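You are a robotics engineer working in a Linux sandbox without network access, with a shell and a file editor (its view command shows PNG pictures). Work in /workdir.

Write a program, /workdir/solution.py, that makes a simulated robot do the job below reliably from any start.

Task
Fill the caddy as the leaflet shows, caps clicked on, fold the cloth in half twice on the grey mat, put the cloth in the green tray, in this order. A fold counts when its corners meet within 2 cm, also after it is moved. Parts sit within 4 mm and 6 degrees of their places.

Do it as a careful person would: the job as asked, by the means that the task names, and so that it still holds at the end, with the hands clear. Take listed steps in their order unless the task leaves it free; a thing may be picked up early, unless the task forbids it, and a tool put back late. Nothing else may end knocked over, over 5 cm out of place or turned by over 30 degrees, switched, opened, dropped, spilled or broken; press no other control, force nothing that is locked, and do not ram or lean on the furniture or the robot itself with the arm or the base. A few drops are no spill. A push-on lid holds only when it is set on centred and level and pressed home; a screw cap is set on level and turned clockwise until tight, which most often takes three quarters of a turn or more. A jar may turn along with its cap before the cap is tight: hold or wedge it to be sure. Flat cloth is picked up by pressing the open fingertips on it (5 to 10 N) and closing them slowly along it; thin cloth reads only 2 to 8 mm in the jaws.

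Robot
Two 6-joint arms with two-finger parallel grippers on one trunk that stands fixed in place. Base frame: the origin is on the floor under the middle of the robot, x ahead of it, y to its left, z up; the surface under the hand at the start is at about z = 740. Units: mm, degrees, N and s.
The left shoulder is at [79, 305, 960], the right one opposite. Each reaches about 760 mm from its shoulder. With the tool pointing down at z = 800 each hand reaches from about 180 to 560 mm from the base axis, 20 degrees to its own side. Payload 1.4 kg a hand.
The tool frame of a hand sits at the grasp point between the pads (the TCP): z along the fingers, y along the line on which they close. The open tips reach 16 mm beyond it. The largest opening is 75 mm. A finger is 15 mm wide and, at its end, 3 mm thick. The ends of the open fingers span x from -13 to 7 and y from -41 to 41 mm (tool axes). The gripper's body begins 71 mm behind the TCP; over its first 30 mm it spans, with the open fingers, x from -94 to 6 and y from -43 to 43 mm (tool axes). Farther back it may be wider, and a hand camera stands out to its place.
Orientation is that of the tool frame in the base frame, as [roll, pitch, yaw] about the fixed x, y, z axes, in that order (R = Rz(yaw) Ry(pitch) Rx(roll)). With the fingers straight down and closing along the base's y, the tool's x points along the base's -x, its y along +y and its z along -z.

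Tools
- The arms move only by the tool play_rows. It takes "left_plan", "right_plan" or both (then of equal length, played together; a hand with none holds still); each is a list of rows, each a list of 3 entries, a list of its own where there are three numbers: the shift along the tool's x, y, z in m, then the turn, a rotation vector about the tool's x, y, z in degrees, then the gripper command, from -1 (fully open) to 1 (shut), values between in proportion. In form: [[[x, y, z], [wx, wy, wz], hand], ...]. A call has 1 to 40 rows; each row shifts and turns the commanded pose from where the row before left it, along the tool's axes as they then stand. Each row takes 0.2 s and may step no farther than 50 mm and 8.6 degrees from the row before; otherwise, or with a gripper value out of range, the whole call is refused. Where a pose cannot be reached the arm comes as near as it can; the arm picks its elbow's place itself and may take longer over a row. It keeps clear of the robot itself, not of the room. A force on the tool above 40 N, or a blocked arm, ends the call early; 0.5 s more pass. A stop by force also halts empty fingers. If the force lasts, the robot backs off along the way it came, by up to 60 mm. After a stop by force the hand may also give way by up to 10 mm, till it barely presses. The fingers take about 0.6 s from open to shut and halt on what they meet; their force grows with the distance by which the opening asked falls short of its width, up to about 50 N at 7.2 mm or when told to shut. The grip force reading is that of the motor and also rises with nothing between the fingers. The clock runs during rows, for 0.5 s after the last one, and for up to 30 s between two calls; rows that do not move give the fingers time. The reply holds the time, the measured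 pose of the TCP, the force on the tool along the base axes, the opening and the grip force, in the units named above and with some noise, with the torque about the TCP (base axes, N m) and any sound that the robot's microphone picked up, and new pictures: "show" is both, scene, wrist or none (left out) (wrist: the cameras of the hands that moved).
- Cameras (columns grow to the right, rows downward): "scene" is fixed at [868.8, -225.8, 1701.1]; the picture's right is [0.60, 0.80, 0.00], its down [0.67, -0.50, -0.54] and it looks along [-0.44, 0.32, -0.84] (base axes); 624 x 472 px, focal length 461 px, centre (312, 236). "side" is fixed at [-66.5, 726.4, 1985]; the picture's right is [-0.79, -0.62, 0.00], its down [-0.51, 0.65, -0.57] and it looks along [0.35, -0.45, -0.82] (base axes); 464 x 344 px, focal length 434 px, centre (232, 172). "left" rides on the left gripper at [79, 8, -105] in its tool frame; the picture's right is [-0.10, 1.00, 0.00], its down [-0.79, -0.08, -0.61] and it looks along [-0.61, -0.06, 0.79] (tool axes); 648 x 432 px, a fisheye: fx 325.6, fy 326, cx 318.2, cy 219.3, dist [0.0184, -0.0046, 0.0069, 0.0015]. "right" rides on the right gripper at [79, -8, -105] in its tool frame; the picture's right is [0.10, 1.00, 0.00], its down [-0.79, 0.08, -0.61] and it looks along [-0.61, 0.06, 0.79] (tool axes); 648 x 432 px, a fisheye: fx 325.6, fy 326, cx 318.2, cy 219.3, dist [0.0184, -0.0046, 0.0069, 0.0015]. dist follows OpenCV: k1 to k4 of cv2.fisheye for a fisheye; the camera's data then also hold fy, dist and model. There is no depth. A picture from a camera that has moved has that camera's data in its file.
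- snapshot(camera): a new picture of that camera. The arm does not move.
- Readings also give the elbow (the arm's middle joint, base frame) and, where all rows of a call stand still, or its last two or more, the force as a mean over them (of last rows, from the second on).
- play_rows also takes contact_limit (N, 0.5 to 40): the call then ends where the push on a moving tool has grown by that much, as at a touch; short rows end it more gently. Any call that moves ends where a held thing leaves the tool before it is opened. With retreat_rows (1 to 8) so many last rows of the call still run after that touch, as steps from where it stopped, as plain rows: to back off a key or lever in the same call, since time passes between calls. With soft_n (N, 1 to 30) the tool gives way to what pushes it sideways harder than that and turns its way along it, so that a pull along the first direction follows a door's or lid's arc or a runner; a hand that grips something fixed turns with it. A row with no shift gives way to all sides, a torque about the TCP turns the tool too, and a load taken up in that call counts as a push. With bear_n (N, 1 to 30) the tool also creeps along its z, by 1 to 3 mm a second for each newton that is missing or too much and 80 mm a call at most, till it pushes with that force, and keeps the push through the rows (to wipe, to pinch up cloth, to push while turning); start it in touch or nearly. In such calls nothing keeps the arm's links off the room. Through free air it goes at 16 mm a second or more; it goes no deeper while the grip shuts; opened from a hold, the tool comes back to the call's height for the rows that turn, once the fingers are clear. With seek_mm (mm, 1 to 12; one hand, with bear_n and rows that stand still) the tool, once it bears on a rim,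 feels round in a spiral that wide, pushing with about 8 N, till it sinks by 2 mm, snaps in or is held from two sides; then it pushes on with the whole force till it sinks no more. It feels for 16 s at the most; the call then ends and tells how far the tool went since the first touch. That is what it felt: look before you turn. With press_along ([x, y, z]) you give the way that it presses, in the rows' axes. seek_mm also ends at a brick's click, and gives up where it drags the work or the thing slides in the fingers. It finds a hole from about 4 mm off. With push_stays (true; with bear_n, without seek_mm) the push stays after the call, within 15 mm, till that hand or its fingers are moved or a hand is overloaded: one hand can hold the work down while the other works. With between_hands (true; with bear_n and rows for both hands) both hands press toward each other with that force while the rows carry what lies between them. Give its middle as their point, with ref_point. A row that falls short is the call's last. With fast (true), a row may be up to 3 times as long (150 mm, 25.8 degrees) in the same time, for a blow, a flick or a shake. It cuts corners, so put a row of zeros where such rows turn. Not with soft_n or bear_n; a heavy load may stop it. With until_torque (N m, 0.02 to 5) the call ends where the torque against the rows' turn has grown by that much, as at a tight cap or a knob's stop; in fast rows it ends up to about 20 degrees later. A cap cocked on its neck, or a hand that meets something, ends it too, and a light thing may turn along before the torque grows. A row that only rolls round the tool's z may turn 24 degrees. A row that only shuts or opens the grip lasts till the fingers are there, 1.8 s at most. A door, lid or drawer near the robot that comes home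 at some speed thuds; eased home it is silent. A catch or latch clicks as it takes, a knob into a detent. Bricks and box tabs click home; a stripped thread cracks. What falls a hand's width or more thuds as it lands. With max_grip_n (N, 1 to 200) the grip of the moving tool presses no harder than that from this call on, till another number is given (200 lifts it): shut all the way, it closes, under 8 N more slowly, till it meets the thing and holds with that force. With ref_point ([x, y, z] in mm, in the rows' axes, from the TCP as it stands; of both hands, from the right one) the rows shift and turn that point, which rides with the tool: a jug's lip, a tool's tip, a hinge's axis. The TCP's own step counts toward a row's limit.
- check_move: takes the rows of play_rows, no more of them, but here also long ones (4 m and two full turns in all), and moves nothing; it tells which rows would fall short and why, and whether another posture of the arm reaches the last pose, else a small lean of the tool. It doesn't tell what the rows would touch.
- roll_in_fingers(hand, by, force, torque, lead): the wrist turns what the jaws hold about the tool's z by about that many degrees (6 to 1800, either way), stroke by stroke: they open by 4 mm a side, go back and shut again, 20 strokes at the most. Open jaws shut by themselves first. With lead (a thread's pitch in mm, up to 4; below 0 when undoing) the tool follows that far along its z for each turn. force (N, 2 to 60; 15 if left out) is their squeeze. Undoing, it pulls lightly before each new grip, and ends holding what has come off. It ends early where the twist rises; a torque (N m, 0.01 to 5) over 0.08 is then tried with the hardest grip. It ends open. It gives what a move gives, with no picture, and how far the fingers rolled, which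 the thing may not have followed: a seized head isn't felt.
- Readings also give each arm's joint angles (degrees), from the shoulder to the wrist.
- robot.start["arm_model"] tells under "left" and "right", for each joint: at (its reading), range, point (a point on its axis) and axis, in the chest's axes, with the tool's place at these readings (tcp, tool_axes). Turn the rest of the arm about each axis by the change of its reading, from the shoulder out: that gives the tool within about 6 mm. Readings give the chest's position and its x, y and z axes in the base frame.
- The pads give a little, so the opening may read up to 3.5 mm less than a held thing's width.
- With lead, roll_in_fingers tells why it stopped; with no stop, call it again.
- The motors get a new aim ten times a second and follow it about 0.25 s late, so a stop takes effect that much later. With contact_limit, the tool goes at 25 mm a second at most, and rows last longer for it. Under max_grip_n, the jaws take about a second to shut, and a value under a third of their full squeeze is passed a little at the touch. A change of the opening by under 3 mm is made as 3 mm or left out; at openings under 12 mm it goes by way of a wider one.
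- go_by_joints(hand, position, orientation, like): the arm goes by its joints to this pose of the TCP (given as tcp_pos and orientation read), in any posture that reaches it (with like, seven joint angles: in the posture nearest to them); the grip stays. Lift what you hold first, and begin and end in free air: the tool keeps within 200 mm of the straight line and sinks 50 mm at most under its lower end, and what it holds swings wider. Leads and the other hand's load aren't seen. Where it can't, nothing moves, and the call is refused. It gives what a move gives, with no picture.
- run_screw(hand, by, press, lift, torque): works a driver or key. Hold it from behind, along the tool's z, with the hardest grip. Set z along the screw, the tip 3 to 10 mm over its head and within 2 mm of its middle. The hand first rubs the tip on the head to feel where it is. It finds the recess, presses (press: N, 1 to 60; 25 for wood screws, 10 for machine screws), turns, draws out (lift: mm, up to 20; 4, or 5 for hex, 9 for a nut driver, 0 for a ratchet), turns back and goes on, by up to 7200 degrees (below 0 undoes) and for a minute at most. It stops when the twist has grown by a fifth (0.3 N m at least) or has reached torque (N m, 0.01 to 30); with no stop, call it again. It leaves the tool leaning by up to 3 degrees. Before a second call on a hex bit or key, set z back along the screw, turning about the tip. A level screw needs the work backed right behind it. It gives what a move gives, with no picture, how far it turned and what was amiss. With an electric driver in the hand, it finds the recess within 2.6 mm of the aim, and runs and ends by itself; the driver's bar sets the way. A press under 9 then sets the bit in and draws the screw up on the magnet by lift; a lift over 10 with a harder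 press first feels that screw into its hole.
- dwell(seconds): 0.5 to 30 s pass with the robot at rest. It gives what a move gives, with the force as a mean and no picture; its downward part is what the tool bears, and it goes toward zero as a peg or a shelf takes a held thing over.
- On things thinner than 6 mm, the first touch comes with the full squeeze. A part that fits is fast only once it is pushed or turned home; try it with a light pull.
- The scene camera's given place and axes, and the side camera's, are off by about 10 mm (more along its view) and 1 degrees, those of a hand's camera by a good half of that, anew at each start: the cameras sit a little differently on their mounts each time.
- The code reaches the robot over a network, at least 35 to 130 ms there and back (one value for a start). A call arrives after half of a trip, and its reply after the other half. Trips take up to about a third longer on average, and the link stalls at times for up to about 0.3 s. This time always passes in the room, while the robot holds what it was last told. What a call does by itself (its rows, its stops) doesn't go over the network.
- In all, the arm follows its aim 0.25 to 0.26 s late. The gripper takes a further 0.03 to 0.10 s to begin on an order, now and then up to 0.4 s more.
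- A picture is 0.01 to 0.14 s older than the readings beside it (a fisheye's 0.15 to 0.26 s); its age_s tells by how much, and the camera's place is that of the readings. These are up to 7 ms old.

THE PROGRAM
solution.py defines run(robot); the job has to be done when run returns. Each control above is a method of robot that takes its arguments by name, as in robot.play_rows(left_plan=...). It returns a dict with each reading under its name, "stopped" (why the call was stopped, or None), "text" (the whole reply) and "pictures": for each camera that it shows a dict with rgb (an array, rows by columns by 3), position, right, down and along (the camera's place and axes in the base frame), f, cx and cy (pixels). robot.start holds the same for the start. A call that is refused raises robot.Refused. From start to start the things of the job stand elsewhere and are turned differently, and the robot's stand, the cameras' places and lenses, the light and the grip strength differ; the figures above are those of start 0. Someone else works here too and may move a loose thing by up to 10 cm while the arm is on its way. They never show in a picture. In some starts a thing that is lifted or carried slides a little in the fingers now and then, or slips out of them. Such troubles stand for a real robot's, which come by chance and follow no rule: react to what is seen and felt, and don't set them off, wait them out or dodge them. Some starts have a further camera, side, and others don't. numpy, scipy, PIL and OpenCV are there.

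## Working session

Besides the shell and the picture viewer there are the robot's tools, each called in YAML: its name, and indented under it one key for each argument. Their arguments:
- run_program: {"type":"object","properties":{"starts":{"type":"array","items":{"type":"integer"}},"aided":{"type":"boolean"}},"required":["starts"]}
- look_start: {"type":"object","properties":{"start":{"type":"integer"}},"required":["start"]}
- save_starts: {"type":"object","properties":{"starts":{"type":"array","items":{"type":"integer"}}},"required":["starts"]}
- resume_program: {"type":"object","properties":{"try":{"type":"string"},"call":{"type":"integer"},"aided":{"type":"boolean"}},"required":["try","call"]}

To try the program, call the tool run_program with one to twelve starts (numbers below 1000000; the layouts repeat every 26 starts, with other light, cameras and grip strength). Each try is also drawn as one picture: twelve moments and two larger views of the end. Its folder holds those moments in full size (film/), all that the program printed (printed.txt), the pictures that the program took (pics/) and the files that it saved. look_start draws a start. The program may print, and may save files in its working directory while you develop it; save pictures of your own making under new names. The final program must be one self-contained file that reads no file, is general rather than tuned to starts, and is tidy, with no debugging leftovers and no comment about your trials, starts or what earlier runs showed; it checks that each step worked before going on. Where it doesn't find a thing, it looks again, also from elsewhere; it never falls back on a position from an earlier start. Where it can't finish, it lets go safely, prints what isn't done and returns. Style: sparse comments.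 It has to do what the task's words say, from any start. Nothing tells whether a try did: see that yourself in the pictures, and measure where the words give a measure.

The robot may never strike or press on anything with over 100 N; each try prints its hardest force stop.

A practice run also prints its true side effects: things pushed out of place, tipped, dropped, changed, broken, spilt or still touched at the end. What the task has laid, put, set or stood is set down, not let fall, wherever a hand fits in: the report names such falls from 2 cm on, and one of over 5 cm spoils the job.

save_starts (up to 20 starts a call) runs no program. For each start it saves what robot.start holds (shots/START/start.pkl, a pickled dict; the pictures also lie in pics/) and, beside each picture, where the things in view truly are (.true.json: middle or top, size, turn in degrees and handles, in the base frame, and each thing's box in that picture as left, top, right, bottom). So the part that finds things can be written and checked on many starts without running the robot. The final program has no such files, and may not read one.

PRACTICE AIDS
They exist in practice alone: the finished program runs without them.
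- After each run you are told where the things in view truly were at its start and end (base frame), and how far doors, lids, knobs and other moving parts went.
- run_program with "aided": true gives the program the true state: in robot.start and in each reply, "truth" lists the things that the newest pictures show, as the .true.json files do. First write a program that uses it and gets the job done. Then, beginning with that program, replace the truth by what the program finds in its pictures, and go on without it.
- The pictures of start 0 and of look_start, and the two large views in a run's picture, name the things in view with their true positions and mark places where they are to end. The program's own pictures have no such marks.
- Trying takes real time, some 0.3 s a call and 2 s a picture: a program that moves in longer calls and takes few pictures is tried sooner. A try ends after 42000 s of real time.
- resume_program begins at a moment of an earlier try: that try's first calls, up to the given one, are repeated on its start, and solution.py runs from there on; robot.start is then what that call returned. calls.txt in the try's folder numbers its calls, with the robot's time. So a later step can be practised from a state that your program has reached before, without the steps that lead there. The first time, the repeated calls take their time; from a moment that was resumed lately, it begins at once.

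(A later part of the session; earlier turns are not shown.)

```bash
cd /workdir && cat src/m_cloth.py
```

```text
SIDE = 308.
HAND = {'left': 1, 'right': -1}
PEEL = [(-178, 80, 50, 40), (-130, 98, 52, 5), (-66, 68, 46, -35), (-20, 20, 26, -45)]
WALL = Pose([-99.5, 0, 14])


class Folder(Pincher):
    """Folds the cloth and puts it into the tray."""

    def near_corners(self):
        """The left and the right corner of the edge that faces the robot."""
        views, (x, y, _) = [], self.mat.p
        for arm in self.arms * 3:
            views += self.tour(arm, self.on_mat(-80, 60 * HAND[arm.side]), 4)
            with suppress(Stuck):
                outline, cut = cloth_outline(views, Map(x - 260, x + 300, y - 320, y + 320, 2), MAT + 2)
                corners = corners_of(outline)
                left, right = map(level, np.roll(corners, -np.argmax(corners @ [-1, 1]), 0)[:2])
                if not cut.any() and abs(norm(left - right) - SIDE) < 25:
                    self.park(arm)
                    return {self.left: left, self.right: right}
        raise Stuck('the cloth was not found lying open')

    def draw_in(self, corners):
        """Slides the cloth till its left corner lies clear of the mat's rim and within easy reach; tells whether it had to."""
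        corner, left = corners[self.left], unit(corners[self.left] - corners[self.right])
        x, y, _ = (self.mat.inv() * Pose(corner)).p
        beyond = norm((corner - SHOULDER['left'])[:2]) - 505
        shift = self.on_mat(max(x, K('inx', -155)), max(y, min(y + beyond, 165))) - corner
        if norm(shift) < 20:
            return False
        spot = corner + K('iny', 130) * np.cross(left, UP) - 35 * left + THICK[1] * UP
        arm = min(self.arms, key=lambda arm: norm(spot - SHOULDER[arm.side]))
        self.pat(arm, spot, heading(0), K('inf', 3.5), shift)
        self.tell('drawn%.0f,%.0f' % tuple(shift[:2]), None, self.look(arm))  # dev
        self.park(arm)
        return True

    def holding(self, arm, spot, way, pitch=0., also=(), lean=0.):
        """The pose that brings the held cloth to a spot."""
        pose = lambda shifts: self.posture(arm, spot, way, arm.facing, range(-60, 61, 3), pitch, 10, shifts, range(-40, 41, 10), False, lean=lean)
        with suppress(Stuck):
            return pose(also)
        return pose(())

    def pick(self, arm, corner, edges, depth, layers, facings):
        """Looks at a corner, whose edges face two ways, and scoops it up; returns its place and whether it is held."""
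        def place():
            options = []
            for twist, facing in product(range(-40, 41, 8), facings):
                with suppress(Stuck):
                    way = rot(2, twist) @ -unit(sum(edges))
                    tool, width = self.astride(arm, corner, way, facing, depth, layers)
                    options.append((slant(tool) ** 2 + .7 * (layers * twist) ** 2 + 500 * (facing != facings[0]), facing, tool, way, width))
            if not options:
                raise Stuck('the cloth is out of reach')
            _, arm.facing, *stance = min(options, key=lambda option: option[0])
            return stance

        for aside in (0, 30, 0, -30, 0):
            tool, _, width = place()
            with suppress(Stuck):
                self.hover(arm, tool.shifted(abs(aside) * UP - aside * level(tool.R[:, 0], 0)), width)
            view = self.look(arm)
            seen = cloth_corner([view], corner, *edges, self.ground(corner) + 2 * layers - 1, 60)
            self.tell('end ' + arm.side, seen, view)  # dev
            if seen is not None:
                miss = seen - corner
                corner = seen if layers == 1 else corner + miss * min(.4, 4 / max(norm(miss), 1))
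                if not aside and (layers > 1 or norm(miss) < 15):
                    break
        facings = [arm.facing]
        tool, way, width = place()
        if jaw(width) != arm.grip:
            self.grip(arm, width)
        return corner, way, self.scoop(arm, tool, way, layers)

    def unroll(self, hinges, layers):
        """Sets the held pleats down, each at a spot and facing a way; the front finger lets go, and the rear one combs and presses them flat."""
        low, wide = 4 + 3 * layers, 42
        tools = {arm: self.holding(arm, spot + low * UP, way, also=[(norm(self.insets[arm]) + 6 + 4 * layers) * way], lean=K('lean', 6)) for arm, (spot, way) in hinges.items()}
        rears = {arm: TIP - [0, np.copysign(wide / 2, tools[arm].R[:, 1] @ way), 0] for arm, (_, way) in hinges.items()}

        def poses(short, *ups):
            return {arm: [(tools[arm] * Pose(TIP - rears[arm])).shifted(max(norm(self.insets[arm]) - short, 0) * way + up * UP) for up in ups]
                    for arm, (_, way) in hinges.items()}

        persist(self.carry, {arm: [tool] for arm, tool in tools.items()}, free=False)
        for arm, tool in tools.items():
            persist(self.settle, arm, (tool * Pose(TIP)).p, TIP, 1.5, 2)
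        self.tell('laid%.0f' % slant(tool)); self.rear('laid', hinges)  # dev
        comb = K('comb', 1) if layers > 1 else -2
        persist(self.play, {arm: [arm.order] for arm in hinges}, [jaw(13)])
        persist(self.carry, poses(np.inf, comb, comb), 6, wide)
        for arm, (tool,) in poses(np.inf, comb).items():
            self.settle(arm, (tool * Pose(rears[arm])).p, rears[arm], 1.5, 1)
        self.rear('open', hinges)  # dev
        for short in K('combs', (12,)) if layers > 1 else K('comb1', (19, 12)):
            self.carry(poses(short, comb, comb, 1 - low), 5, free=False)
            self.play({arm: np.linspace(arm.order, self.bearing_on(arm, -K('iron', 1.5) * UP, rears[arm]), 4)[1:] for arm in hinges})
            self.rear('iron', hinges)  # dev
            self.carry(poses(short, 3, 3), 5, free=False)
        for arm in hinges:
            self.rise(arm)
        self.rear('up', hinges, layers > 1)  # dev

    def facings(self, arm, edge):
        """The ways round in which a hand may take its corner to lay it at an edge."""
        hand = arm.facing = HAND[arm.side]
        with suppress(Stuck):
            if slant(self.holding(arm, (edge * Pose([0, hand * SIDE / 2, 7])).p, edge.R @ heading(45 * hand))) < 25:
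                return -hand, hand
        return [-hand]

    def take_corners(self, corners, edge):
        """Each hand takes a near corner and they pull the edge between them taut."""
        axes = rot(2, bearing(corners[self.left] - corners[self.right]) - 90)
        (ahead, left, _), insets = axes.T, {}
        for more in (0, 2, 4, 6, 12, 20):
            for arm in [arm for arm in self.arms if arm not in insets]:
                hand = HAND[arm.side]
                corners[arm], _, held = self.pick(arm, corners[arm], (-ahead, hand * left), K('h', 30.5) - 1.5 * hand + more, 1, self.facings(arm, edge))
                if held:
                    insets[arm] = level(arm.grasp - corners[arm], 0) @ axes
                else:
                    self.rise(arm)
            if len(insets) == 2:
                down = {arm: arm.tool() for arm in self.arms}
                with suppress(Slipped):
                    self.carry({arm: [down[arm].shifted(30 * UP + HAND[arm.side] * left * shift) for shift in (0, 12)] for arm in self.arms}, free=False)
                log('   insets', *[v[:2].round() for v in insets.values()], 'span %.0f' % ((self.tip(self.left) - self.tip(self.right)) @ left))  # dev
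                insets = {arm: inset for arm, inset in insets.items() if arm.opening > HELD + .15}
                if len(insets) == 2:
                    self.insets, self.span = insets, norm(self.tip(self.left) - self.tip(self.right))
                    return
                self.carry({arm: [down[arm].shifted((3 if arm in insets else 30) * UP)] for arm in self.arms})
        raise Stuck('a corner of the cloth could not be picked up')

    def site(self):
        """Where the cloth's far edge is to lie, and the arm that then best reaches both its ends."""
        options = []
        for arm, x, y, yaw in product(self.arms, (15, 0, -15, -30), (-8, 7, 22), (0, -10, 10)):
            edge = self.mat * flat(x, y, 0, yaw)
            left, right = edge.carry(np.array([[0, SIDE / 2, 0], [0, -SIDE / 2, 0]]))
            tilt = lambda arm, spot, yaw, facing, *leans: slant(self.posture(arm, spot, edge.R @ heading(yaw), facing, *leans, width=60, twists=(-15, 0, 15)))
            cost = (x / 6) ** 4 + .3 * (y - 7) ** 2 + 2 * yaw ** 2 + 4 * max(445 - min(left[0], right[0]), 0) ** 2 + .7 * max(right[0] - 520, 0) ** 2
            with suppress(Stuck):
                if all(cost < option[0] for option in options):
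                    tilts = np.array([tilt(self.left, left + 20 * heading(60), 45, -1), 2.5 * tilt(arm, left, -135, 1, [0]), tilt(arm, right, -45, 1)])
                    options.append((cost + tilts @ tilts, edge, arm))
        return min(options, key=lambda option: option[0], default=(0, self.mat, self.left))[1:]

    def far_corners(self, corners, radius):
        left = unit(corners[self.left] - corners[self.right])
        for arm in self.arms:
            view = self.look(arm)
            seen = cloth_corner([view], corners[arm], np.cross(left, UP), HAND[arm.side] * left, MAT + 1, radius)
            self.tell('far ' + arm.side, seen, view)  # dev
            corners[arm] = corners[arm] if seen is None else seen
        log('  at', *(self.mat.inv().carry(np.array(list(corners.values())))[:, :2].round()))  # dev
        return Pose(sum(corners.values()) / 2, rot(2, bearing(corners[self.left] - corners[self.right]) - 90))

    def stretched(self, edge, back, up, yaw):
        """Where each hand holds its corner, and the way it faces, so far back and up from where the held edge is to lie."""
        middle = sum(self.insets.values())[1] / 2 - K('bias', 4)
        return {arm: ((edge * Pose([-back - self.insets[arm][0], middle + HAND[arm.side] * self.span / 2, up])).p,
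                      edge.R @ heading(HAND[arm.side] * yaw)) for arm in self.arms}

    def spread(self, edge, *vias):
        self.carry({arm: [self.holding(arm, *self.stretched(edge, *via)[arm]) for via in vias] for arm in self.arms}, 12, free=False)

    def fold_once(self):
        """Both hands take the near corners, draw the cloth to the near part of the mat and lay them on the far ones."""
        self.fixtures[0] = box(-2000, 2000, -2000, 2000, 0, TABLE + 22)
        goal, self.peeler = self.site()
        log('   site', (self.mat.inv() * goal).p[:2], round(bearing(goal.R[:, 0])), self.peeler.side)  # dev
        corners = self.near_corners()
        self.take_corners(self.near_corners() if self.draw_in(corners) else corners, goal)
        goal = goal * flat(-5, 6, 0, 5)
        corners = {arm: (goal * Pose([20, HAND[arm.side] * SIDE / 2, 0])).p for arm in self.arms}
        self.spread(goal, (50, 235, 0))
        miss = (goal.inv() * self.far_corners(corners, 70)).p
        self.spread(goal * flat(-np.clip(miss[0], 10, 70), -np.clip(miss[1], -30, 30), 0), (50, 235, 0), (105, 165, 0))
        self.spread(self.far_corners(corners, 70), (135, 130, 10), (65, 62, 32))
        edge = self.far_corners(corners, 40)
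        self.spread(edge, (20, 22, 45))
        self.unroll(self.stretched(edge, K('short', 4), 0, 45), 1)
        self.ends = corners
        self.tell('opened')  # dev
        ahead, left, _ = edge.R.T
        self.even_up(self.right, corners[self.right], (ahead, -left), 3, 6.5, 1, np.outer(left, left))
        self.excess = np.clip(self.even_up(self.peeler, corners[self.left], (ahead, left), K('in1', 11), K('close1', 8), 1), 0, 8)

    def fold_again(self):
        """One hand peels the left end over: first toward the crease, which flips the end, then out to the right corners."""
        arm, corner, target = self.peeler, self.ends[self.left], self.ends[self.right]
        across = unit(target - corner)
        ahead = np.cross(UP, across)
        self.park(self.other(arm))
        for depth in K('deep', (35, 39, 46)):
            corner, way, held = self.pick(arm, corner, (ahead, -across), depth, 2, [1])
            down = arm.tool()
            persist(self.carry, {arm: [down.shifted(22 * UP + 5 * way), self.holding(arm, level(arm.grasp + 42 * way, MAT + 38), way)]}, 12)
            view = self.look(arm)
            self.tell('raised', None, view)  # dev
            if held and not self.left_behind(view, corner + 25 * way, way):
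                break
            persist(self.carry, {arm: [down.shifted(22 * UP + 9 * way), down.shifted(2 * UP + 6 * way)]}, 8, free=False)
            persist(self.carry, {arm: [down.shifted(4 * UP + way * (6 - depth / 2))]}, 5, depth)
            self.rise(arm)
            self.excess = min(self.excess + 4, 8)
        else:
            raise Stuck('the two left corners could not be picked up')
        inset = self.insets[arm] = level(arm.grasp - corner, 0)
        out = unit(ahead + across)
        hinge = target + (inset @ ahead + K('hx', -2)) * ahead - (inset @ across - K('hy', 0)) * across
        hinge -= out * (self.excess + np.interp(slant(self.holding(arm, hinge + 10 * UP, out)), [5, 15, 45], K('hu', [4, 8, 15])))
        log('   inset %.0f %.0f excess %.0f' % (inset @ ahead, inset @ across, self.excess))  # dev
        self.carry({arm: [self.holding(arm, hinge + on * across - back * ahead + up * UP, rot(2, -yaw) @ across) for on, back, up, yaw in K('peel', PEEL)]}, K('step', 12))
        self.unroll({arm: (hinge, out)}, 2)
        self.even_up(self.right, target, (ahead, across), K('in2', -1) + self.excess / 2, K('close', 6), 3)
        self.stack = target, (ahead, across)

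    def even_up(self, arm, corner, edges, inset, leeway, below, ways=np.eye(3)):
        """Slides the top layer till its tip lies so far inside the corner of the layers below; returns how much farther out it stays."""
        out, shift = unit(sum(edges)), 0 * UP
        self.park(self.other(arm))
        with suppress(Stuck):
            for tries_left in range(K('slides', 1) + below, -1, -1):
                view = self.watch(arm, corner - 15 * out)
                outmost, top = cloth_corner([view], corner, *edges, corner[2] + 3), top_corner(view, corner, out, 14 + 6 * below)
                self.tell('above', None, view); C = self.corners(); lo, hi = (2, 3) if norm(C[0] - C[1]) < 150 else (3, 0) if norm(C[3] - corner) < 100 else (2, 1)  # dev
                uv = lambda p: None if p is None else (np.array([out, np.cross(UP, out)]) @ (p - C[lo])).round()  # dev
                log('    c%d%d' % (lo, hi), uv(corner), 'outmost', uv(outmost), 'top', uv(top), uv(C[hi])); top = level(C[hi], corner[2]) if K('truth', 0) else top  # dev
                outmost = corner if outmost is None else level(outmost, corner[2])
                if below == 1 and max(edges @ (outmost - corner)) > 3.5:
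                    top = outmost
                if top is None:
                    break
                spare = max((outmost - corner) @ out - 6, 0) * (norm(outmost - top) > 8)
                shift = ways @ (corner + np.clip((top - corner) @ out, -inset - spare, -inset) * out - top)
                if norm(shift) < leeway or not tries_left:
                    break
                self.pat(arm, top - 28 * out + 4 * UP, out, K('fs', 1.), shift * min(1, 18 / norm(shift)))
        return -shift @ out

    def left_behind(self, view, corner, inward, share=.5):
        """Tells whether a picture still shows cloth where a corner lay."""
        spots = corner + np.concatenate([depth * rot(2, np.arange(-30, 31, 10)) @ unit(inward) for depth in (12, 15, 18)])
        log('   blue %.2f' % blueness(view, spots), view.sees(spots).sum())  # dev
        return blueness(view, spots) > share

    def tray_place(self):
        return flat(*self.tray.pose.p[:2], TABLE, (bearing(self.tray.pose.R[:, 0]) + 45) % 90 - 45)

    def tray_grip(self, place, goal):
        """The poses in which the right hand holds the tray's near wall before and after it has slid, and turned as far as may be."""
        arm, options, shift = self.right, [], goal.p - place.p
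        for facing in (1, -1):
            with suppress(Stuck):
                tool = self.posture(arm, (place * WALL).p, place.R[:, 0], facing, also=[40 * UP, 1.1 * shift, shift + 40 * UP], width=26, skip=[self.tray])
                for part in (1, .5, 0):
                    end = Pose(goal.p, rot(2, part * bearing(goal.R[:, 0] @ place.R)) @ place.R) * place.inv() * tool
                    options += [(slant(tool) - 60 * part - 5 * facing, tool, end)] * bool(arm.slack(arm.joints(end)) > 2)
        if not options:
            raise Stuck('the tray is out of reach')
        return min(options, key=lambda option: option[0])[1:]

    def shift_tray(self, goal):
        arm = self.right
        for attempt in range(5):
            self.park(self.left)
            place = self.tray_place()
            if norm(goal.p - place.p) < 22 + 2 * attempt and abs(bearing(goal.R[:, 0] @ place.R)) < 11 + 3 * attempt:
                return
            tool, end = self.tray_grip(place, goal)
            self.grip(arm, 26)
            self.travel(arm, arm.joints(tool * Pose(-35 * UP)))
            self.settle(arm, (tool * Pose(TIP - 30 * UP)).p, TIP, 2)
            with suppress(Halted):
                self.glide(arm, tool, 10)
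                self.grip(arm, 0, 6, max_grip_n=12)
                self.glide(arm, end, 8, False)
            self.tray.pose = (end * tool.inv() * self.tray.pose).shifted(level(self.tip(arm) - (end * Pose(TIP)).p, 0))
            self.grip(arm, 26)
            self.glide(arm, arm.tool() * Pose(-40 * UP))
            self.find(self.tray)
            log('   tray tilt %.0f' % slant(tool), (self.tray_place().p - goal.p)[:2].round(), '%.0f -> %.0f (%.0f)' % tuple(bearing(p.R[:, 0]) for p in (place, self.tray_place(), goal)))  # dev
        raise Stuck('the tray could not be slid along')

    def dock(self, corner):
        """A place for the tray beside the mat, within reach and with its diagonal toward the pack."""
        y = self.on_mat(0, -322)[1]
        easy, utmost = SHOULDER['right'][0] + np.sqrt(np.square([490, 512]) - (y - SHOULDER['right'][1]) ** 2)
        x = np.clip(self.tray.pose.p[0], min(corner[0] + 70, easy), np.clip(corner[0] + 70, easy, utmost))
        return flat(x, y, TABLE, np.clip(.4 * (bearing([x, y] - corner[:2]) + 45), -14, 0))

    def trailing(self, spot, way, vias):
        """Poses, so far back and up from a spot, in which the right hand holds the corners along the slope of the pack behind them."""
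        return [self.holding(self.right, spot - back * way + up * UP, np.cross(UP, way), pitch=K('pitch', 27) + up * K('slope', .25)) for back, up in vias]

    def all_lifted(self, corner, edges):
        """The left camera looks under the lifted corners for one that has stayed."""
        out, stayed = unit(sum(edges)), False
        with suppress(Stuck):
            view = self.watch(self.left, corner, 130 * edges[0] - 310 * edges[1] + 250 * UP)
            self.tell('lifted', None, view)  # dev
            stayed = self.left_behind(view, corner - 3 * out, rot(2, -12) @ -out, .8)
        self.park(self.left)
        return not stayed

    def nip(self, corner, edges):
        """The right hand takes the very tips of the corners between its fingers, which twists them but leaves no crease."""
        arm, out = self.right, unit(sum(edges))
        arm.facing = -1
        grip = lambda spot, width: self.posture(arm, spot, np.cross(UP, out), -1, [0], K('pitch', 27), width, [40 * UP], (0, -8, 8, -16, 16))
        for depth, force in zip(K('d', (6, 9, 12, 16)), K('fn', (3.5, 6, 8, 8))):
            self.hover(arm, grip(corner - depth * out, 70), 70)
            view = self.look(arm)
            outmost = cloth_corner([view], corner, *edges, MAT + 5)
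            self.tell('stack', [corner] + [outmost] * (outmost is not None), view)  # dev
            outmost = corner if outmost is None else outmost
            spot = corner - depth * out
            width = np.clip(26 + 2.83 * max(edges @ (outmost - spot)), 50, 72)
            self.grip(arm, width)
            if self.straddle(arm, grip(spot, width), force):
                self.tell('gripped')  # dev
                gripped, down, lift = arm.opening, arm.tool(), self.trailing(level(self.tip(arm)), out, K('lift', [(0, 20), (6, 45), (20, 70)]))
                with suppress(Slipped):
                    self.carry({arm: lift}, 8)
                    if arm.opening > HELD and (2.55 > arm.opening > gripped - .4 or self.all_lifted(corner, edges)):
                        return
                    self.carry({arm: lift[::-1] + [down.shifted(2 * UP)]}, 8, free=False)
            self.carry({arm: [arm.tool()] * 4}, 5, 45)
            self.rise(arm)
        raise Stuck('the corners of the pack could not be picked up')

    def tow(self):
        """Draws the pack low over the rim into the tray, so that the upper layers ride along, and lets go."""
        arm, start, tray = self.right, level(self.tip(self.right), TABLE + 4), self.tray_place()
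        way = tray.R @ heading(-45)
        skew = bearing(tray.p + 112 * way - start) - bearing(way)
        spot = level(tray.p + K('corner', 110) * rot(2, np.clip(skew / 4, -3, 3)) @ way, TABLE + 4)
        last, high = rot(2, -skew / 3) @ way, K('high', 75)
        first = spot - 105 * last - start
        log('   drape skew %.0f' % skew, 'tilt %.0f' % slant(self.trailing(spot, way, [(0, 7)])[0]))  # dev
        self.carry({arm: self.trailing(start, unit(first), [(-25, high), (20 - norm(first), high)])
                    + self.trailing(spot, last, [(85, high - 15), (30, 35)]) + self.trailing(spot, way, [(0, K('drop', 7))])}, 12)
        self.turned = rot(2, bearing(way) + skew / 4 + 45)  # dev
        self.tell('down')  # dev
        self.grip(arm, 28)
        spot = level(self.tip(arm), TABLE + 4)
        self.carry({arm: self.trailing(spot, way, [(0, 22), (0, 57)])})
        self.tell('freed')  # dev
        return spot, way

    def tips(self, corner, edges):
        """Where the outermost corner is, also in height, from two pictures."""
        out = unit(sum(edges))
        views = [self.watch(self.right, corner, offset) for offset in (170 * (UP - out), 200 * UP)]
        aslant, above = [cloth_corner([view], corner + 20 * out, *edges, corner[2], 70) for view in views]
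        self.tell('aslant', None, views[0])  # dev
        if above is None:
            raise Stuck('the corners were not seen')
        aslant = corner + 60 * out if aslant is None else aslant
        slopes = [(tip - view.pose.p) @ out / (view.pose.p - corner)[2] for tip, view in zip((aslant, above), views)]
        return above + (above - aslant) @ out / (slopes[1] - slopes[0]) * UP

    def flatten(self, corner, out):
        """Pats the corners down if they stand up, and evens them up."""
        edges = rot(2, np.array([45, -45])) @ out
        tips = self.tips(corner, edges)
        log('    height %.0f' % (tips - corner)[2], (self.corners()[[2, 1, 0, 3], 2] - corner[2]).round())  # dev
        if (tips - corner)[2] > K('stand', 18):
            self.pat(self.right, corner - 20 * out + 3 * UP, out)
            self.tell('patted')  # dev
            tips = self.tips(corner, edges)
        if (tips - corner)[2] < K('stand', 18):
            self.even_up(self.right, level(tips, corner[2]), edges, K('in3', 6), K('close3', 11), 3)

    def stow(self):
        """The right hand draws the tray within reach, tows the pack into it and slides it back."""
        corner, edges = self.stack
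        self.find(self.tray)
        home = self.tray_place()
        self.shift_tray(self.dock(corner))
        self.nip(corner, edges)
        corner, out = self.tow()
        with suppress(Stuck):
            self.flatten(corner, out)
        self.shift_tray(home)
        if blueness(self.find(self.tray), self.tray.pose.carry(circle(0, 0, 8, 45))) < .8:
            raise Stuck('the cloth does not lie in the tray')
```

```bash
cd /workdir && ./lg.sh 166_start84 '^FOLD_AGAIN' 60 | cut -c1-3000; echo; ls runs/166_start84/ | grep -v "^c_[1-4]" | tr '\n' ' '
```

```text
FOLD_AGAIN 670 c3 -16,-156, 8| -8, 8, 5| -8, -2, 7| -2, 8, 7| SPREAD 12 xy 12 top 68 42.5 74.9 ;checkpoint 670 fold-again; refit tray 0.87 moved [-0.3 -1.2 0.8] err [2.8 -2 -1.6];stack 676 c3 -16,-156, 8| -8, 8, 5| -8, -2, 7| -2, 8, 7| SPREAD 12 xy 12 top 68 74.9 69.8 err 2.4,-0.1 0.8,-5.; pin [30 -2] [37 6]; pinch right tilt 26 z 0.4 -0.5 -> -0.4 inner slid -21.8 opening 1.8;gripped 685 c3 -17,-148, 4| -10, 8, 3| -2, 3, 1| -7, 10, 3| SPREAD 13 xy 13 top 66 74.9 1.8 ; drape skew -8 tilt 39;down 687 c3 157,-364, 16| -45, 30, 2| -2, 3, 1| -40, 35, 3| SPREAD 55 xy 55 top 48 74.9 1.8 ;freed 689 c3 155,-364, 14| -44, 31, 2| -6, -4, 3| -39, 34, 2| SPREAD 54 xy 54 top 47 74.9 27.7 ;aslant 695 c3 155,-364, 14| -44, 31, 2| -6, -4, 3| -39, 34, 2| SPREAD 54 xy 54 top 47 74.9 74.9 ; height 10 [10 13 12 12];above 698 c3 155,-364, 14| -44, 31, 2| -6, -4, 3| -39, 34, 2| SPREAD 54 xy 54 top 47 74.9 74.9 ; c23 [-0 -4] outmost [0 -4] top [-5 -4] [-52 -1]; refit tray 0.94 moved [2.4 6.1 -0.2] err [5.2 4.1 -1.8];STOW 703 c3 155,-364, 14| -44, 31, 2| -6, -4, 3| -39, 34, 2| SPREAD 54 xy 54 top 47 74.9 74.9 ;checkpoint 703 stow;

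c_085_pre.jpg calls.txt ck_129_green-marker_313.9.pkl ck_164_red-marker_372.2.pkl ck_193_blue-marker_425.7.pkl ck_222_black-marker_477.4.pkl ck_253_green-cap_522.0.pkl ck_298_red-cap_605.5.pkl ck_332_blue-cap_661.4.pkl ck_385_black-cap_753.6.pkl ck_450_eraser_919.3.pkl ck_480_bottle_976.2.pkl ck_482_eraser_981.8.pkl ck_484_fill_986.7.pkl ck_574_fold-once_1152.9.pkl ck_670_fold-again_1314.1.pkl ck_703_stow_1396.4.pkl ck_78_survey_177.2.pkl film film.png log.pkl out.txt pics printed.txt s_078_survey.png s_484_fill.png s_574_fold_once.png s_670_fold_again.png s_703_stow.png solution.py states.pkl text.txt v_509_drawn37,0.jpg v_522_end-left.jpg v_531_end-right.jpg v_541_far-left.jpg v_542_far-right.jpg v_544_far-left.jpg v_545_far-right.jpg v_547_far-left.jpg v_548_far-right.jpg v_568_above.jpg v_572_above.jpg v_577_end-left.jpg v_584_raised.jpg v_590_end-left.jpg v_598_raised.jpg v_608_up-left.jpg v_613_above.jpg v_627_above.jpg v_639_above.jpg v_652_above.jpg v_667_above.jpg v_676_stack.jpg v_695_aslant.jpg v_698_above.jpg 
```

```bash
cd /workdir && cat src/l_pinch.py; ./cv.sh 3 '166_start84/v_6[679]*'
```

```text
TIP = np.array([.75, 0, 16])
LEANS = range(-30, 61, 3)
HELD = 1.1
THICK = {1: 1.5, 2: 2.6, 4: 3.3}
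PRESS = {1: (2, 8), 2: (1.5, 3.5), 4: (3.5, 10)}


def fingertip(R):
    """The lowest point of the shut fingers, in the tool's axes."""
    return TIP + np.multiply.outer(np.clip(R[..., 2, 0] / .1, -1, 1), [-6.25, 0, 0])


def slant(tool):
    return float(np.degrees(np.arccos(-tool.R[2, 2])))


def within_reach(arm, tool):
    """The pose, tilted about the fingertips if the arm does not reach it otherwise."""
    tip = tool * Pose(TIP)
    tilts = np.outer(sorted(range(-20, 31, 2), key=abs), unit(np.cross(tip.p - SHOULDER[arm.side], UP)))
    tools = Pose(tip.p, turn(tilts) @ tip.R) * Pose(-TIP)
    return tools[int(np.argmax(arm.slack(arm.joints(tools)) > -3))]


def persist(move, *args, **options):
    """Goes on with a move during which the cloth may leave the fingers."""
    for _ in range(3):
        with suppress(Slipped):
            return move(*args, **options)


def level(spot, z=MAT):
    return np.r_[spot[:2], z]


def cloth_corner(views, rough, one, other, z, radius=40.):
    """Where the cloth's edges that face the two directions meet near a spot; None if that is out of sight."""
    grid = Map(rough[0] - 2 * radius, rough[0] + 2 * radius, rough[1] - 2 * radius, rough[1] + 2 * radius, 1.)
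    layers = tint(grid.layers(views, z), 'cloth')
    blue = cv2.morphologyEx(np.uint8(cv2.GaussianBlur(np.float32(consensus(layers)), (0, 0), .8) > .5), cv2.MORPH_OPEN, np.ones((3, 3), np.uint8))
    _, labels, stats, _ = cv2.connectedComponentsWithStats(blue)
    if stats[1:, 4].max(initial=0) < 500:
        return None
    points = grid.spots(z)[labels == 1 + stats[1:, 4].argmax()]
    tip = points[(points @ (one + other)).argmax()]
    near = points[norm(points - tip) < 20] - tip
    corner = tip + one * np.percentile(near @ one, 99.5) + other * np.percentile(near @ other, 99.5)
    unseen = np.isnan(layers).all(0)[norm(grid.xy - corner[:2]) < 5]
    return None if unseen.any() or norm((corner - rough)[:2]) > radius else level(corner)


def top_corner(view, rough, out, radius):
    """The tip of the pack's top layer near a corner that points a way, by the shade along its edges; None if it is not seen."""
    grid = Map(-80, 25, -80, 25, .5)
    spots = rough + grid.spots(8) @ rot(2, 45 - bearing(out))
    colour, seen = sample(view.colour, view.pixels(spots)), view.sees(spots)
    shade, blue = np.log(colour.sum(-1) + .05), cv2.GaussianBlur(np.float32(tint(colour, 'cloth')), (0, 0), 1.5)
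    grain = np.abs(cv2.GaussianBlur(shade, (0, 0), 2) - cv2.GaussianBlur(shade, (0, 0), 4))[(blue > .9) & seen]
    shade /= np.clip(np.median(np.r_[grain, 0]) / .0065, 1, 1.8)
    offsets = Map(-36, 36.1, -36, 36.1, .5).xy
    smear = lambda image, weight: cv2.filter2D(np.float32(image), -1, np.float32(share(weight)))

    def edge(across, along):
        band = lambda image, at: smear(image, np.exp(-((across - at) / .8) ** 2 - (along / 4) ** 2)[50:-50, 50:-50])
        step = band(shade, -1.2) - band(shade, 1.2) - .3 * (band(shade, -4) - band(shade, 4))
        on_cloth = band(blue, 2.5) ** 2
        sure = (np.clip((step - .012) / .04, 0, 1) * on_cloth + .45 * (1 - on_cloth)) * band(blue, -2) ** 2 * (band(seen, 0) > .99)
        return smear(sure, np.exp(-(across / .6) ** 2 + along / 25) * (along < 0))

    one, other = (np.max([edge(*np.moveaxis(axes @ rot(2, angle)[:2, :2], -1, 0)) for angle in range(-21, 22, 3)], 0) for axes in (offsets, offsets[..., ::-1]))
    score = (2 * np.sqrt(np.abs(one * other)) - .001 * grid.xy.sum(-1)) * (norm(grid.xy + radius / 4) < radius)
    return level(spots.reshape(-1, 3)[score.argmax()], rough[2]) if score.max() > .6 else None


def blueness(view, spots):
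    """The share of the spots in sight that have the cloth's colour."""
    seen = view.sees(spots)
    return float(np.sum(tint(sample(view.colour, view.pixels(spots)), 'cloth') * seen) / max(seen.sum(), 1))


class Pincher(Filler):
    """Picks up, carries and smooths cloth."""

    def tip(self, arm):
        return (arm.tool() * Pose(TIP)).p

    def off_mat(self, spot):
        return np.abs(self.mat.inv().carry(spot[None])[0, :2]).max() - MAT_HALF

    def ground(self, spot):
        return MAT if self.off_mat(spot) < 4 else TABLE

    def posture(self, arm, spot, way, facing, leans=LEANS, pitch=0., width=40., also=(), twists=(0,), apart=True, skip=(), lean=0.):
        """A pose that brings the fingertips to a spot, closing along the way, tilted and twisted as little as reach and room allow.

        The same axes must also serve at the given shifts from the spot."""
        leaned, pitched, twisted = np.array(list(product(leans, range(-39, 64, 3), twists)), float).T
        R = turn(np.outer(twisted, UP)) @ turn(np.outer(-leaned, np.cross(UP, way))) @ aim(bearing(way) + 90 * facing, pitched)
        tools = Pose(spot - R @ TIP + 6.25 * np.abs(R[:, 2, :1]) * UP, R)
        cost = (leaned - lean) ** 2 + .4 * (pitched - pitch) ** 2 + .5 * twisted ** 2 + (twisted / 6.5) ** 4
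        joints = [arm.joints(tools.shifted(shift)) for shift in [0 * UP, *also]]
        good = np.nonzero(np.all([arm.slack(q) >= 4 for q in joints], 0))[0]
        good = good[np.argsort(cost[good])][:800]
        for q in joints * bool(len(good)):
            balls = arm.balls(q[good], width)
            height = np.where(balls[..., 3] > 0, balls[..., 2] - balls[..., 3] - MAT - 15, np.inf).min(-1)
            room = np.minimum(gap(self.obstacles(arm, skip)[1:], balls, 15), height + 5)
            if apart:
                room = np.minimum(room, gap(self.other(arm).solids(), balls, 55) - 40)
            cost[good] += np.where(room > 4, 3 * (15 - room) ** 2, np.inf)
        if np.isinf(cost[good].min(initial=np.inf)):
            raise Stuck('the cloth is out of reach')
        return tools[good[cost[good].argmin()]]

    def carry(self, vias, step=15., width=None, free=True):
        """Takes each arm straight from pose to pose, all in step, while the fingers may open to a width."""
        paths, last = {arm: [] for arm in vias}, {arm: arm.tool() for arm in vias}
        for goals in zip(*([within_reach(arm, tool) for tool in tools] for arm, tools in vias.items())):
            n = int(max(max(norm(goal.p - last[arm].p) / step, norm(turn_of(last[arm].R.T @ goal.R)) / 5) for arm, goal in zip(vias, goals))) + 1
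            for arm, goal in zip(vias, goals):
                path = arm.joints(last[arm].toward(goal, np.arange(n + 1) / n))
                good = np.nonzero(arm.slack(path) > -3)[0]
                if not len(good):
                    raise Stuck('the cloth is out of reach')
                paths[arm] += list(resample(path[good], np.interp(np.arange(1, n + 1), good, np.arange(len(good)))))
                last[arm] = goal
        if width is None:
            self.follow({arm: np.array(path) for arm, path in paths.items()}, free)
        else:
            self.play({arm: arm.orders(path) for arm, path in paths.items()}, [arm.grip] + [jaw(opening) for opening in np.linspace(max(arm.opening, 13), width, len(paths[arm]) - 1)])

    def touch(self, arm, tool, force, point=None):
        """Lowers the fingertips to a pose and presses with them."""
        point = fingertip(tool.R) if point is None else point
        self.carry({arm: [tool.shifted(12 * UP)]}, 20)
        self.settle(arm, tool.p + tool.R @ point + 10 * UP, point, 1.2)
        self.nudge(arm, -11 * UP, point, free=False)
        self.play({arm: np.linspace(arm.order, self.bearing_on(arm, force, point), 4)[1:]})

    def sideways(self, arm, shift):
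        """The change of the motor orders that shifts the fingertips a little."""
        return np.r_[np.linalg.solve(arm.levers(fingertip(arm.tool().R))[:, :3], shift), 0, 0, 0]

    def astride(self, arm, edge, way, facing, depth, layers):
        """The pose and opening with one fingertip outside an edge, clear of the mat's rim, and the other so deep on the cloth."""
        out = min(range(6, 23, 4), key=lambda out: -4 < self.off_mat(edge - out * way) < 10)
        outer, inner, width = self.ground(edge - out * way), self.ground(edge + depth * way) + THICK[layers], depth + out
        spot = level(edge + way * (depth - out) / 2, (outer + inner) / 2)
        tool = self.posture(arm, spot, way, facing, [np.degrees((inner - outer) / width)], width=width, also=[40 * UP, way * width / 2])
        return tool.shifted(level(tool.R[:, 0], 0) * np.clip(25 * tool.R[2, 0], K('side', -9), 4.5)), width

    def rise(self, arm, height=35.):
        goal = self.tip(arm) + height * UP
        for _ in range(3):
            with suppress(Halted):
                return self.nudge(arm, goal - self.tip(arm), TIP, 3)

    def hover(self, arm, tool, width):
        self.grip(arm, width, max_grip_n=200)
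        self.travel(arm, arm.joints(tool.shifted(40 * UP)))

    def watch(self, arm, spot, offset=200 * UP):
        """A picture of a spot from about so far off, past the open fingers."""
        draw = lambda low, high: self.chance.uniform(low, high, 4000)
        R = turn(np.degrees(np.arccos(unit(offset)[2])) * unit(np.cross(UP, offset))) @ aim(draw(-180, 180), draw(-40, 5), draw(-22, 22))
        offsets = -norm(offset) * R @ SIGHT
        q = arm.joints(Pose(spot + offsets - R @ arm.mount.p, R))
        cost, good = norm((q - arm.q) * EFFORT) / 6 + norm(offsets - offset), np.nonzero(arm.slack(q) > 5)[0]
        good = good[np.argsort(cost[good])][:300]
        if len(good):
            balls = arm.balls(q[good], OPEN)
            good = good[(gap(self.obstacles(arm), balls) > 12) & (gap(self.other(arm).solids(), balls, 50) > 40)]
        if not len(good):
            raise Stuck('no camera can be brought over the cloth')
        self.travel(arm, q[good[0]])
        self.grip(arm, OPEN)
        return self.look(arm)

    def drag(self, arm, goal):
        """Slides fingertips that bear on the cloth."""
        for _ in range(3):
            miss = level(goal - self.tip(arm), 0)
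            if norm(miss) > 2.5:
                self.play({arm: arm.order + np.outer([.33, .67, 1], self.sideways(arm, miss))})

    def pat(self, arm, spot, out, force=3.5, shift=0 * UP):
        """Presses the shut fingers on the cloth, and slides its top layer along."""
        tool = self.posture(arm, spot, np.cross(UP, out), -1, [0], 8, 0, [40 * UP, shift], (0, -8, 8, -16, 16))
        self.hover(arm, tool, 0)
        self.touch(arm, tool, -force * UP)
        for goal in np.linspace(self.tip(arm), self.tip(arm) + shift, int(norm(shift) / 20) + 2)[1:]:
            self.drag(arm, goal)
        self.relax(arm)
        self.rise(arm)

    def scoop(self, arm, tool, way, layers):
        """The inner finger holds the cloth down while the outer one sweeps the edge up against it; tells whether that caught it.

        The hand's lean keeps the outer finger on the ground, also up the mat's edge."""
        self.touch(arm, tool, PRESS[layers] @ np.array([way, -UP]))
        self.fingers(arm, way)  # dev
        widths, tool = np.r_[np.linspace(arm.opening, 13, int(arm.opening / 5)), 0, 0, 0], arm.tool()
        pin = self.tip(arm) + way * arm.opening / 2
        drops = [self.ground(pin) + THICK[layers] - self.ground(pin - (width - 6 * (width < widths[0])) * way) for width in widths]
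        leans = np.degrees(drops / np.maximum(widths, 16) - drops[0] / widths[0]).clip(max=90 * (layers > 1 or drops[0] > THICK[1] + 1))
        tools = Pose(pin - np.outer(widths / 2, way), turn(np.outer(leans, np.cross(way, UP))) @ tool.R) * Pose(-TIP)
        changes = arm.joints(tools) - arm.joints(tool)
        if not np.isfinite(changes).all():
            changes = np.outer((widths[0] - widths) / 2, self.sideways(arm, way))
        with suppress(Slipped):
            self.play({arm: arm.order + changes[1:]}, [arm.grip] + [jaw(width) for width in widths[1:-1]])
        self.fingers(arm, way)  # dev
        return self.clinch(arm)

    def straddle(self, arm, tool, force):
        """Both fingers slide over the ground and gather what lies between them; tells whether they hold it."""
        self.touch(arm, tool, -7 * UP)
        self.play({arm: np.linspace(arm.order, self.bearing_on(arm, -force * UP, fingertip(tool.R)), 3)[1:]})
        self.fingers(arm, tool.R[:, 1])  # dev
        widths = np.r_[np.linspace(arm.opening, 13, int(arm.opening / 6))[1:], 0, 0]
        with suppress(Slipped):
            self.play({arm: [arm.order] * len(widths)}, [jaw(width) for width in widths])
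        self.fingers(arm, tool.R[:, 1])  # dev
        return self.clinch(arm)

    def clinch(self, arm):
        """Sees that the fingers are shut, and stops pressing down; tells whether they hold cloth."""
        if arm.opening > 5:
            self.grip(arm, 0)
        arm.grasp = self.tip(arm)
        with suppress(Slipped):
            self.relax(arm)
        return HELD < arm.opening < 9
```

View /workdir/tmp/a.png

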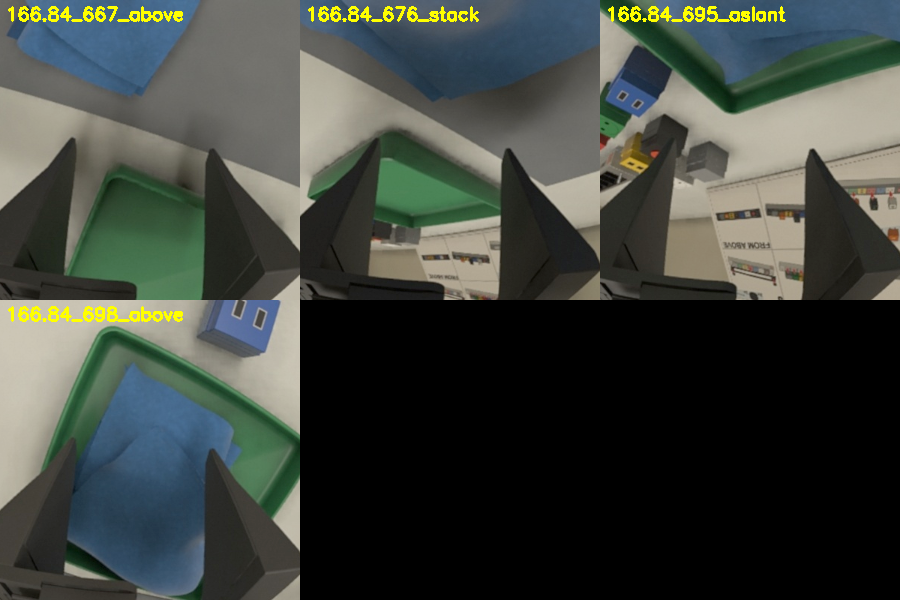

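```bash
cd /workdir && cat uv.sh; cat dev/cdbg.py | head -40; cat > t136.py <<'E'
import glob,re,sys,numpy as np
rows=[]
def P(l):
    v=[[float(x) for x in p.split(',')] for p in l.split(' c3 ')[1].split('|')[:4]]
    v=np.array(v[1:]);return (v[:,0]-v[:,1])/2**.5,(v[:,0]+v[:,1])/2**.5,v[:,2],int(re.search(r'SPREAD (\d+)',l).group(1)),float(l.split('top')[1].split()[2])
for f in sorted(sum((glob.glob(f'runs/{r}_start*/out.txt') for r in sys.argv[1:]),[])):
    L=open(f).read().split('\n');g=lambda t:[l for l in L if l.startswith(t+' ') and ' c3 ' in l]
    if not g('STOW') or not g('gripped'): continue
    s,gr,fr,st=P(g('stack')[0]),P(g('gripped')[0]),P(g('freed')[-1]),P(g('STOW')[-1])
    rows.append((gr[4],f[5:-8].replace('_start','.'),len(g('gripped')),s[0].round().astype(int),fr[0].round().astype(int),fr[3],st[3],P(g('down')[-1])[4]))
for r in sorted(rows,key=lambda r:r[0]): print(*r,'BAD'*(r[6]>=20))
E
python3 t136.py 15[7-9] 16?
```

```text
#!/bin/bash
# uv.sh RUN [tags] : (u,v,z) of c0|c1|c3 against c2
python3 - "$@" <<'PY'
import sys,glob,re,numpy as np
tags=sys.argv[2:] or ['FOLD_AGAIN','STOW']
for d in sorted(glob.glob(f'runs/{sys.argv[1]}_start*'),key=lambda d:int(d.split('start')[1].split('_')[0])):
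    out=d.split('start')[1]+':'
    for l in open(d+'/out.txt',errors='ignore').read().split('\n'):
        l=re.sub(r' +',' ',l).strip();w=l.split(' ')[0]
        if w=='VARIANT' and '{}' not in l: out+=' '+re.sub(r"[' :{}]|steps.*?\],?",'',l[8:])
        if w=='FOLD_ONCE': out+=' F1 '+'|'.join(re.sub(' ','',p).rsplit(',',1)[0] for p in l.split('|')[1:3])
        if any(w.startswith(t) for t in tags) and 'SPREAD' in l:
            P=[np.array(p.split(','),float) for p in l.split('|')[1:4]];m=re.search(r'SPREAD (\d+) xy (\d+) top (\S+)',l)
            out+=' %s '%{'FOLD_AGAIN':'F2'}.get(w,w)+'|'.join('%d,%d,%d'%(round((p[0]-p[1])*.707),round((p[0]+p[1])*.707),p[2]) for p in P)+' S%s/%s'%(m[1],m[2])
        if w in('STUCK','Traceback') and not l[-1].isdigit(): out+=' '+l[:44]
    print(out)
PY
def _corners(self):
    T = self.robot.truth
    if 'cloth' not in T or 'grey mat' not in T: return None
    m = T['grey mat']['top']; C = (self.mat * flat(m[0], m[1], MAT).inv()).carry(np.array(T['cloth']['own_corners'], float))
    if not hasattr(self, 'c0'): self.c0 = int(np.argmax(C[:, 1] - C[:, 0]))
    return np.roll(C, -self.c0, 0)[::-1 if hasattr(self, 'flipped') else 1]
def _tell(self, tag, seen=None, view=None):
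    C = _corners(self); s = ''
    if view is not None: cv2.imwrite('v_%03d_%s.jpg' % (self.robot.n, tag.replace(' ', '-')), view.rgb[..., ::-1])
    if C is None: return log(tag, self.robot.n, seen)
    f = lambda c: '%4.0f,%4.0f,%3.0f|' % tuple(c @ getattr(self, 'turned', np.eye(3))); t = self.robot.truth['cloth']
    if seen is not None: s = 'err ' + ' '.join('%.1f,%.1f' % tuple((p - C[norm(C - p).argmin()])[:2]) for p in np.atleast_2d(seen))
    elif view is not None and tag[:3] in ('nea', 'far', 'end'): s = 'UNSEEN'
    two = norm(C[0] - C[1]) < 150
    log('%-12s %3d c3 %s' % (tag, self.robot.n, f(self.mat.inv().carry(C[3:])[0])), f(C[0] - C[2 if two else 3]), *((f(C[1] - C[2]), f(C[3] - C[2]), 'SPREAD %.0f xy %.0f' % (max(norm(p - q) for p, q in combinations(C, 2)), max(norm((p - q)[:2]) for p, q in combinations(C, 2)))) if two else (f(C[1] - C[2]), '%.0f %.0f' % (norm(C[0] - C[1]), norm(C[2] - C[3])))),
        'top %.0f' % (t['top_z'] - MAT), '%.1f %.1f' % (self.left.opening, self.right.opening), s)
def _fingers(self, arm, way):
    T = arm.tool(); f = T.carry(fingertip(T.R) + np.array([[0, 1, 0], [0, -1, 0]]) * arm.opening / 2); f = f[np.argsort(f @ way)]
    if arm.opening > 15:
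        self._f0 = f; C = _corners(self)
        if C is not None: log('     pin', *[(np.array([way, np.cross(UP, way)]) @ (f[1] - c)).round() for c in C if norm(c - f[0]) < 50][:2])
    else: log('     pinch', arm.side, 'tilt %.0f z %.1f %.1f -> %.1f inner slid %.1f opening %.1f' % (np.degrees(np.arccos(-T.R[2, 2])), *(self._f0[:, 2] - MAT), f[0, 2] - MAT, (f[1] - self._f0[1]) @ way, arm.opening))
Motion.tell, Motion.fingers, Motion.corners = _tell, _fingers, _corners
_K = {}
def K(name, default): return _K.get(name, default)
def pick_variant():
    V = eval(open('/workdir/tmp/variants').read()); k = 0
    if isinstance(V, dict): V = [v for S, v in V.items() if int(os.getcwd().split('start')[-1].split('_')[0]) in S] or [{}]
    while True:
        try: os.mkdir('/workdir/tmp/lock/%d' % k + isinstance(V, tuple) * os.getcwd().split('start')[-1].split('_')[0].rjust(6, '_')); break
        except FileExistsError: k += 1
    _K.update(V[k % len(V)]); log('VARIANT', _K)

def _say(self, tag, arm, corner, way):
    C = _corners(self)
    if C is None: return
    F = np.array([way, np.cross(UP, way), UP]); C = (C[[2, 1, 0, 3] if norm(C[0] - C[1]) < 150 else [3, 0]] - corner) @ F.T
    T = arm.tool(); f = T.carry(fingertip(T.R) + np.array([[0, 1, 0], [0, -1, 0]]) * arm.opening / 2); f = (f[np.argsort(f @ way)] - corner) @ F.T
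    log('.%-6s' % tag, '%.0f %.0f %.1f %.1f #' % (*f[0], f[1, 2]), '|'.join('%.0f %.0f %.0f' % tuple(c) for c in C), arm.opening)
Motion.say = _say
1.8 166.84 1 [-11  -4  -7] [-53  -1 -52] 54 54 1.8 BAD
1.9 158.54 1 [ 1 -6 -3] [ 4 -2  1] 9 9 1.9 
1.9 158.70 1 [ 2 -1 -9] [  1   2 -13] 24 12 1.9 
2.0 157.12 1 [ 0 -4 -5] [ 3  0 -2] 13 7 2.0 
2.0 157.13 1 [-3 -4 -2] [-1  0 -1] 10 10 2.0 
2.0 157.44 1 [ 3 -6 -8] [  1 -12 -11] 24 18 1.9 
2.0 158.60 1 [-2  0 -2] [-1  1 -1] 14 12 2.0 
2.0 165.51 1 [ 3 -5 -2] [ 3 -7  1] 11 10 2.0 
2.0 165.66 1 [-1 -2 -2] [2 1 3] 10 8 2.0 
2.0 166.86 1 [-1 -3 -3] [4 1 4] 11 11 2.0 
2.1 163.67 1 [-1  1 -2] [-4  1 -3] 18 19 1.9 
2.1 164.1025 1 [ -6 -13  -6] [ -4 -12  -4] 24 24 2.0 BAD
2.1 165.1025 1 [-5 -3 -6] [-1  1 -4] 9 9 2.0 
2.1 165.77 1 [ 1  0 -2] [4 3 1] 11 10 2.1 
2.2 157.3 1 [-4  0 -1] [-1  0  1] 12 10 2.2 
2.2 158.61 1 [-4 -4 -4] [-1  1 -1] 8 8 2.2 
2.2 158.62 1 [1 0 0] [2 2 1] 9 8 2.2 
2.2 163.58 1 [ 5  3 -1] [1 1 2] 16 16 1.9 
2.2 163.72 1 [ 5 -3  0] [7 0 1] 14 14 2.2 
2.2 166.82 1 [-5 -4 -6] [-4 -1 -4] 9 6 2.0 
2.3 163.65 1 [-2 -4 -4] [-1 -3 -1] 10 10 2.3 
2.3 165.44 1 [ 1 -1 -7] [-1 -1 -5] 19 16 2.0 
2.3 165.48 1 [ 4  0 -2] [ 2 -1 -2] 18 20 2.2 BAD
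2.3 166.89 1 [-4 -2 -4] [0 1 1] 15 8 1.9 
2.4 163.53 1 [ 8 -5 -4] [ -1  -7 -17] 38 30 2.4 BAD
2.4 166.79 1 [8 6 1] [8 4 1] 14 16 2.0 
2.5 163.61 1 [ 0  5 -6] [ -4  -4 -19] 32 38 2.5 BAD
2.5 164.69 1 [-4 -7 -7] [ -4 -16  -8] 20 20 2.2 BAD
2.5 165.27 1 [ 1  4 -9] [ -3  -3 -18] 34 27 2.1 BAD
2.5 165.49 1 [-8 -2 -8] [-12  -3 -15] 17 15 2.5 
2.6 163.55 1 [12 -2 -7] [106   3  81] 108 109 2.4 BAD
2.7 158.63 1 [-1 -2 -3] [3 3 4] 9 9 2.4 
2.7 166.83 1 [-6 -5 -6] [ -8  -1 -11] 13 14 1.9 
2.7 166.85 1 [-1 -4 -5] [  1  -4 -16] 28 25 2.7 BAD
2.8 158.52 1 [ 4 -3  0] [6 1 1] 16 9 2.8 
2.8 163.52 1 [-3 -4 -2] [-1 -1 -1] 13 11 1.9 
2.8 163.75 1 [ 4  0 -2] [6 1 3] 11 7 2.5 
2.8 164.68 1 [-5 -3 -5] [-4  1 -2] 8 7 2.8 
2.9 158.56 1 [ 4 -4 -4] [ 2 -4 -1] 12 8 2.1 
2.9 164.64 1 [-1 -1 -2] [ 1  1 -2] 11 9 2.6 
2.9 166.80 1 [ 0 -2 -4] [ 4 -1 -1] 17 15 2.9 
3.0 164.49 1 [ 4 -3 -4] [ 8 -9  0] 36 34 2.8 BAD
3.0 164.59 1 [ 1 -5 -4] [  1 -16 -10] 35 21 2.2 BAD
3.0 165.59 1 [-3 -4 -7] [-2  1 -6] 8 8 1.9 
3.0 165.73 1 [-6  4 -6] [-1  6 -2] 9 11 2.0 
3.1 158.57 1 [ 1 -4 -2] [-1 -5  2] 20 22 2.9 BAD
3.1 164.51 1 [ 8 -4 -3] [11 -1  1] 22 20 3.1 BAD
3.1 164.71 1 [-6 -1 -4] [-1  1  1] 10 10 3.1 
3.2 157.40 1 [ 6  1 -2] [ 4  4 -4] 18 14 2.9 
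3.2 166.87 1 [ 6 -2 -7] [ 9  2 -4] 17 17 3.2 
3.3 163.57 1 [ 5 -6 -3] [13  1  4] 24 23 2.9 BAD
3.3 163.59 1 [ 5 -5  0] [ 9 -6  1] 19 18 3.3 
3.7 164.76 2 [8 3 5] [ 5 -4 -1] 17 23 6.3 BAD
3.8 163.54 1 [ 5 -5 -1] [ 11 -14  -6] 33 38 3.8 BAD
3.9 157.22 1 [ 8 -6  4] [73 64 71] 77 77 3.1 BAD
4.4 165.76 1 [  4   7 -18] [  6   6 -14] 27 33 4.1 BAD
```

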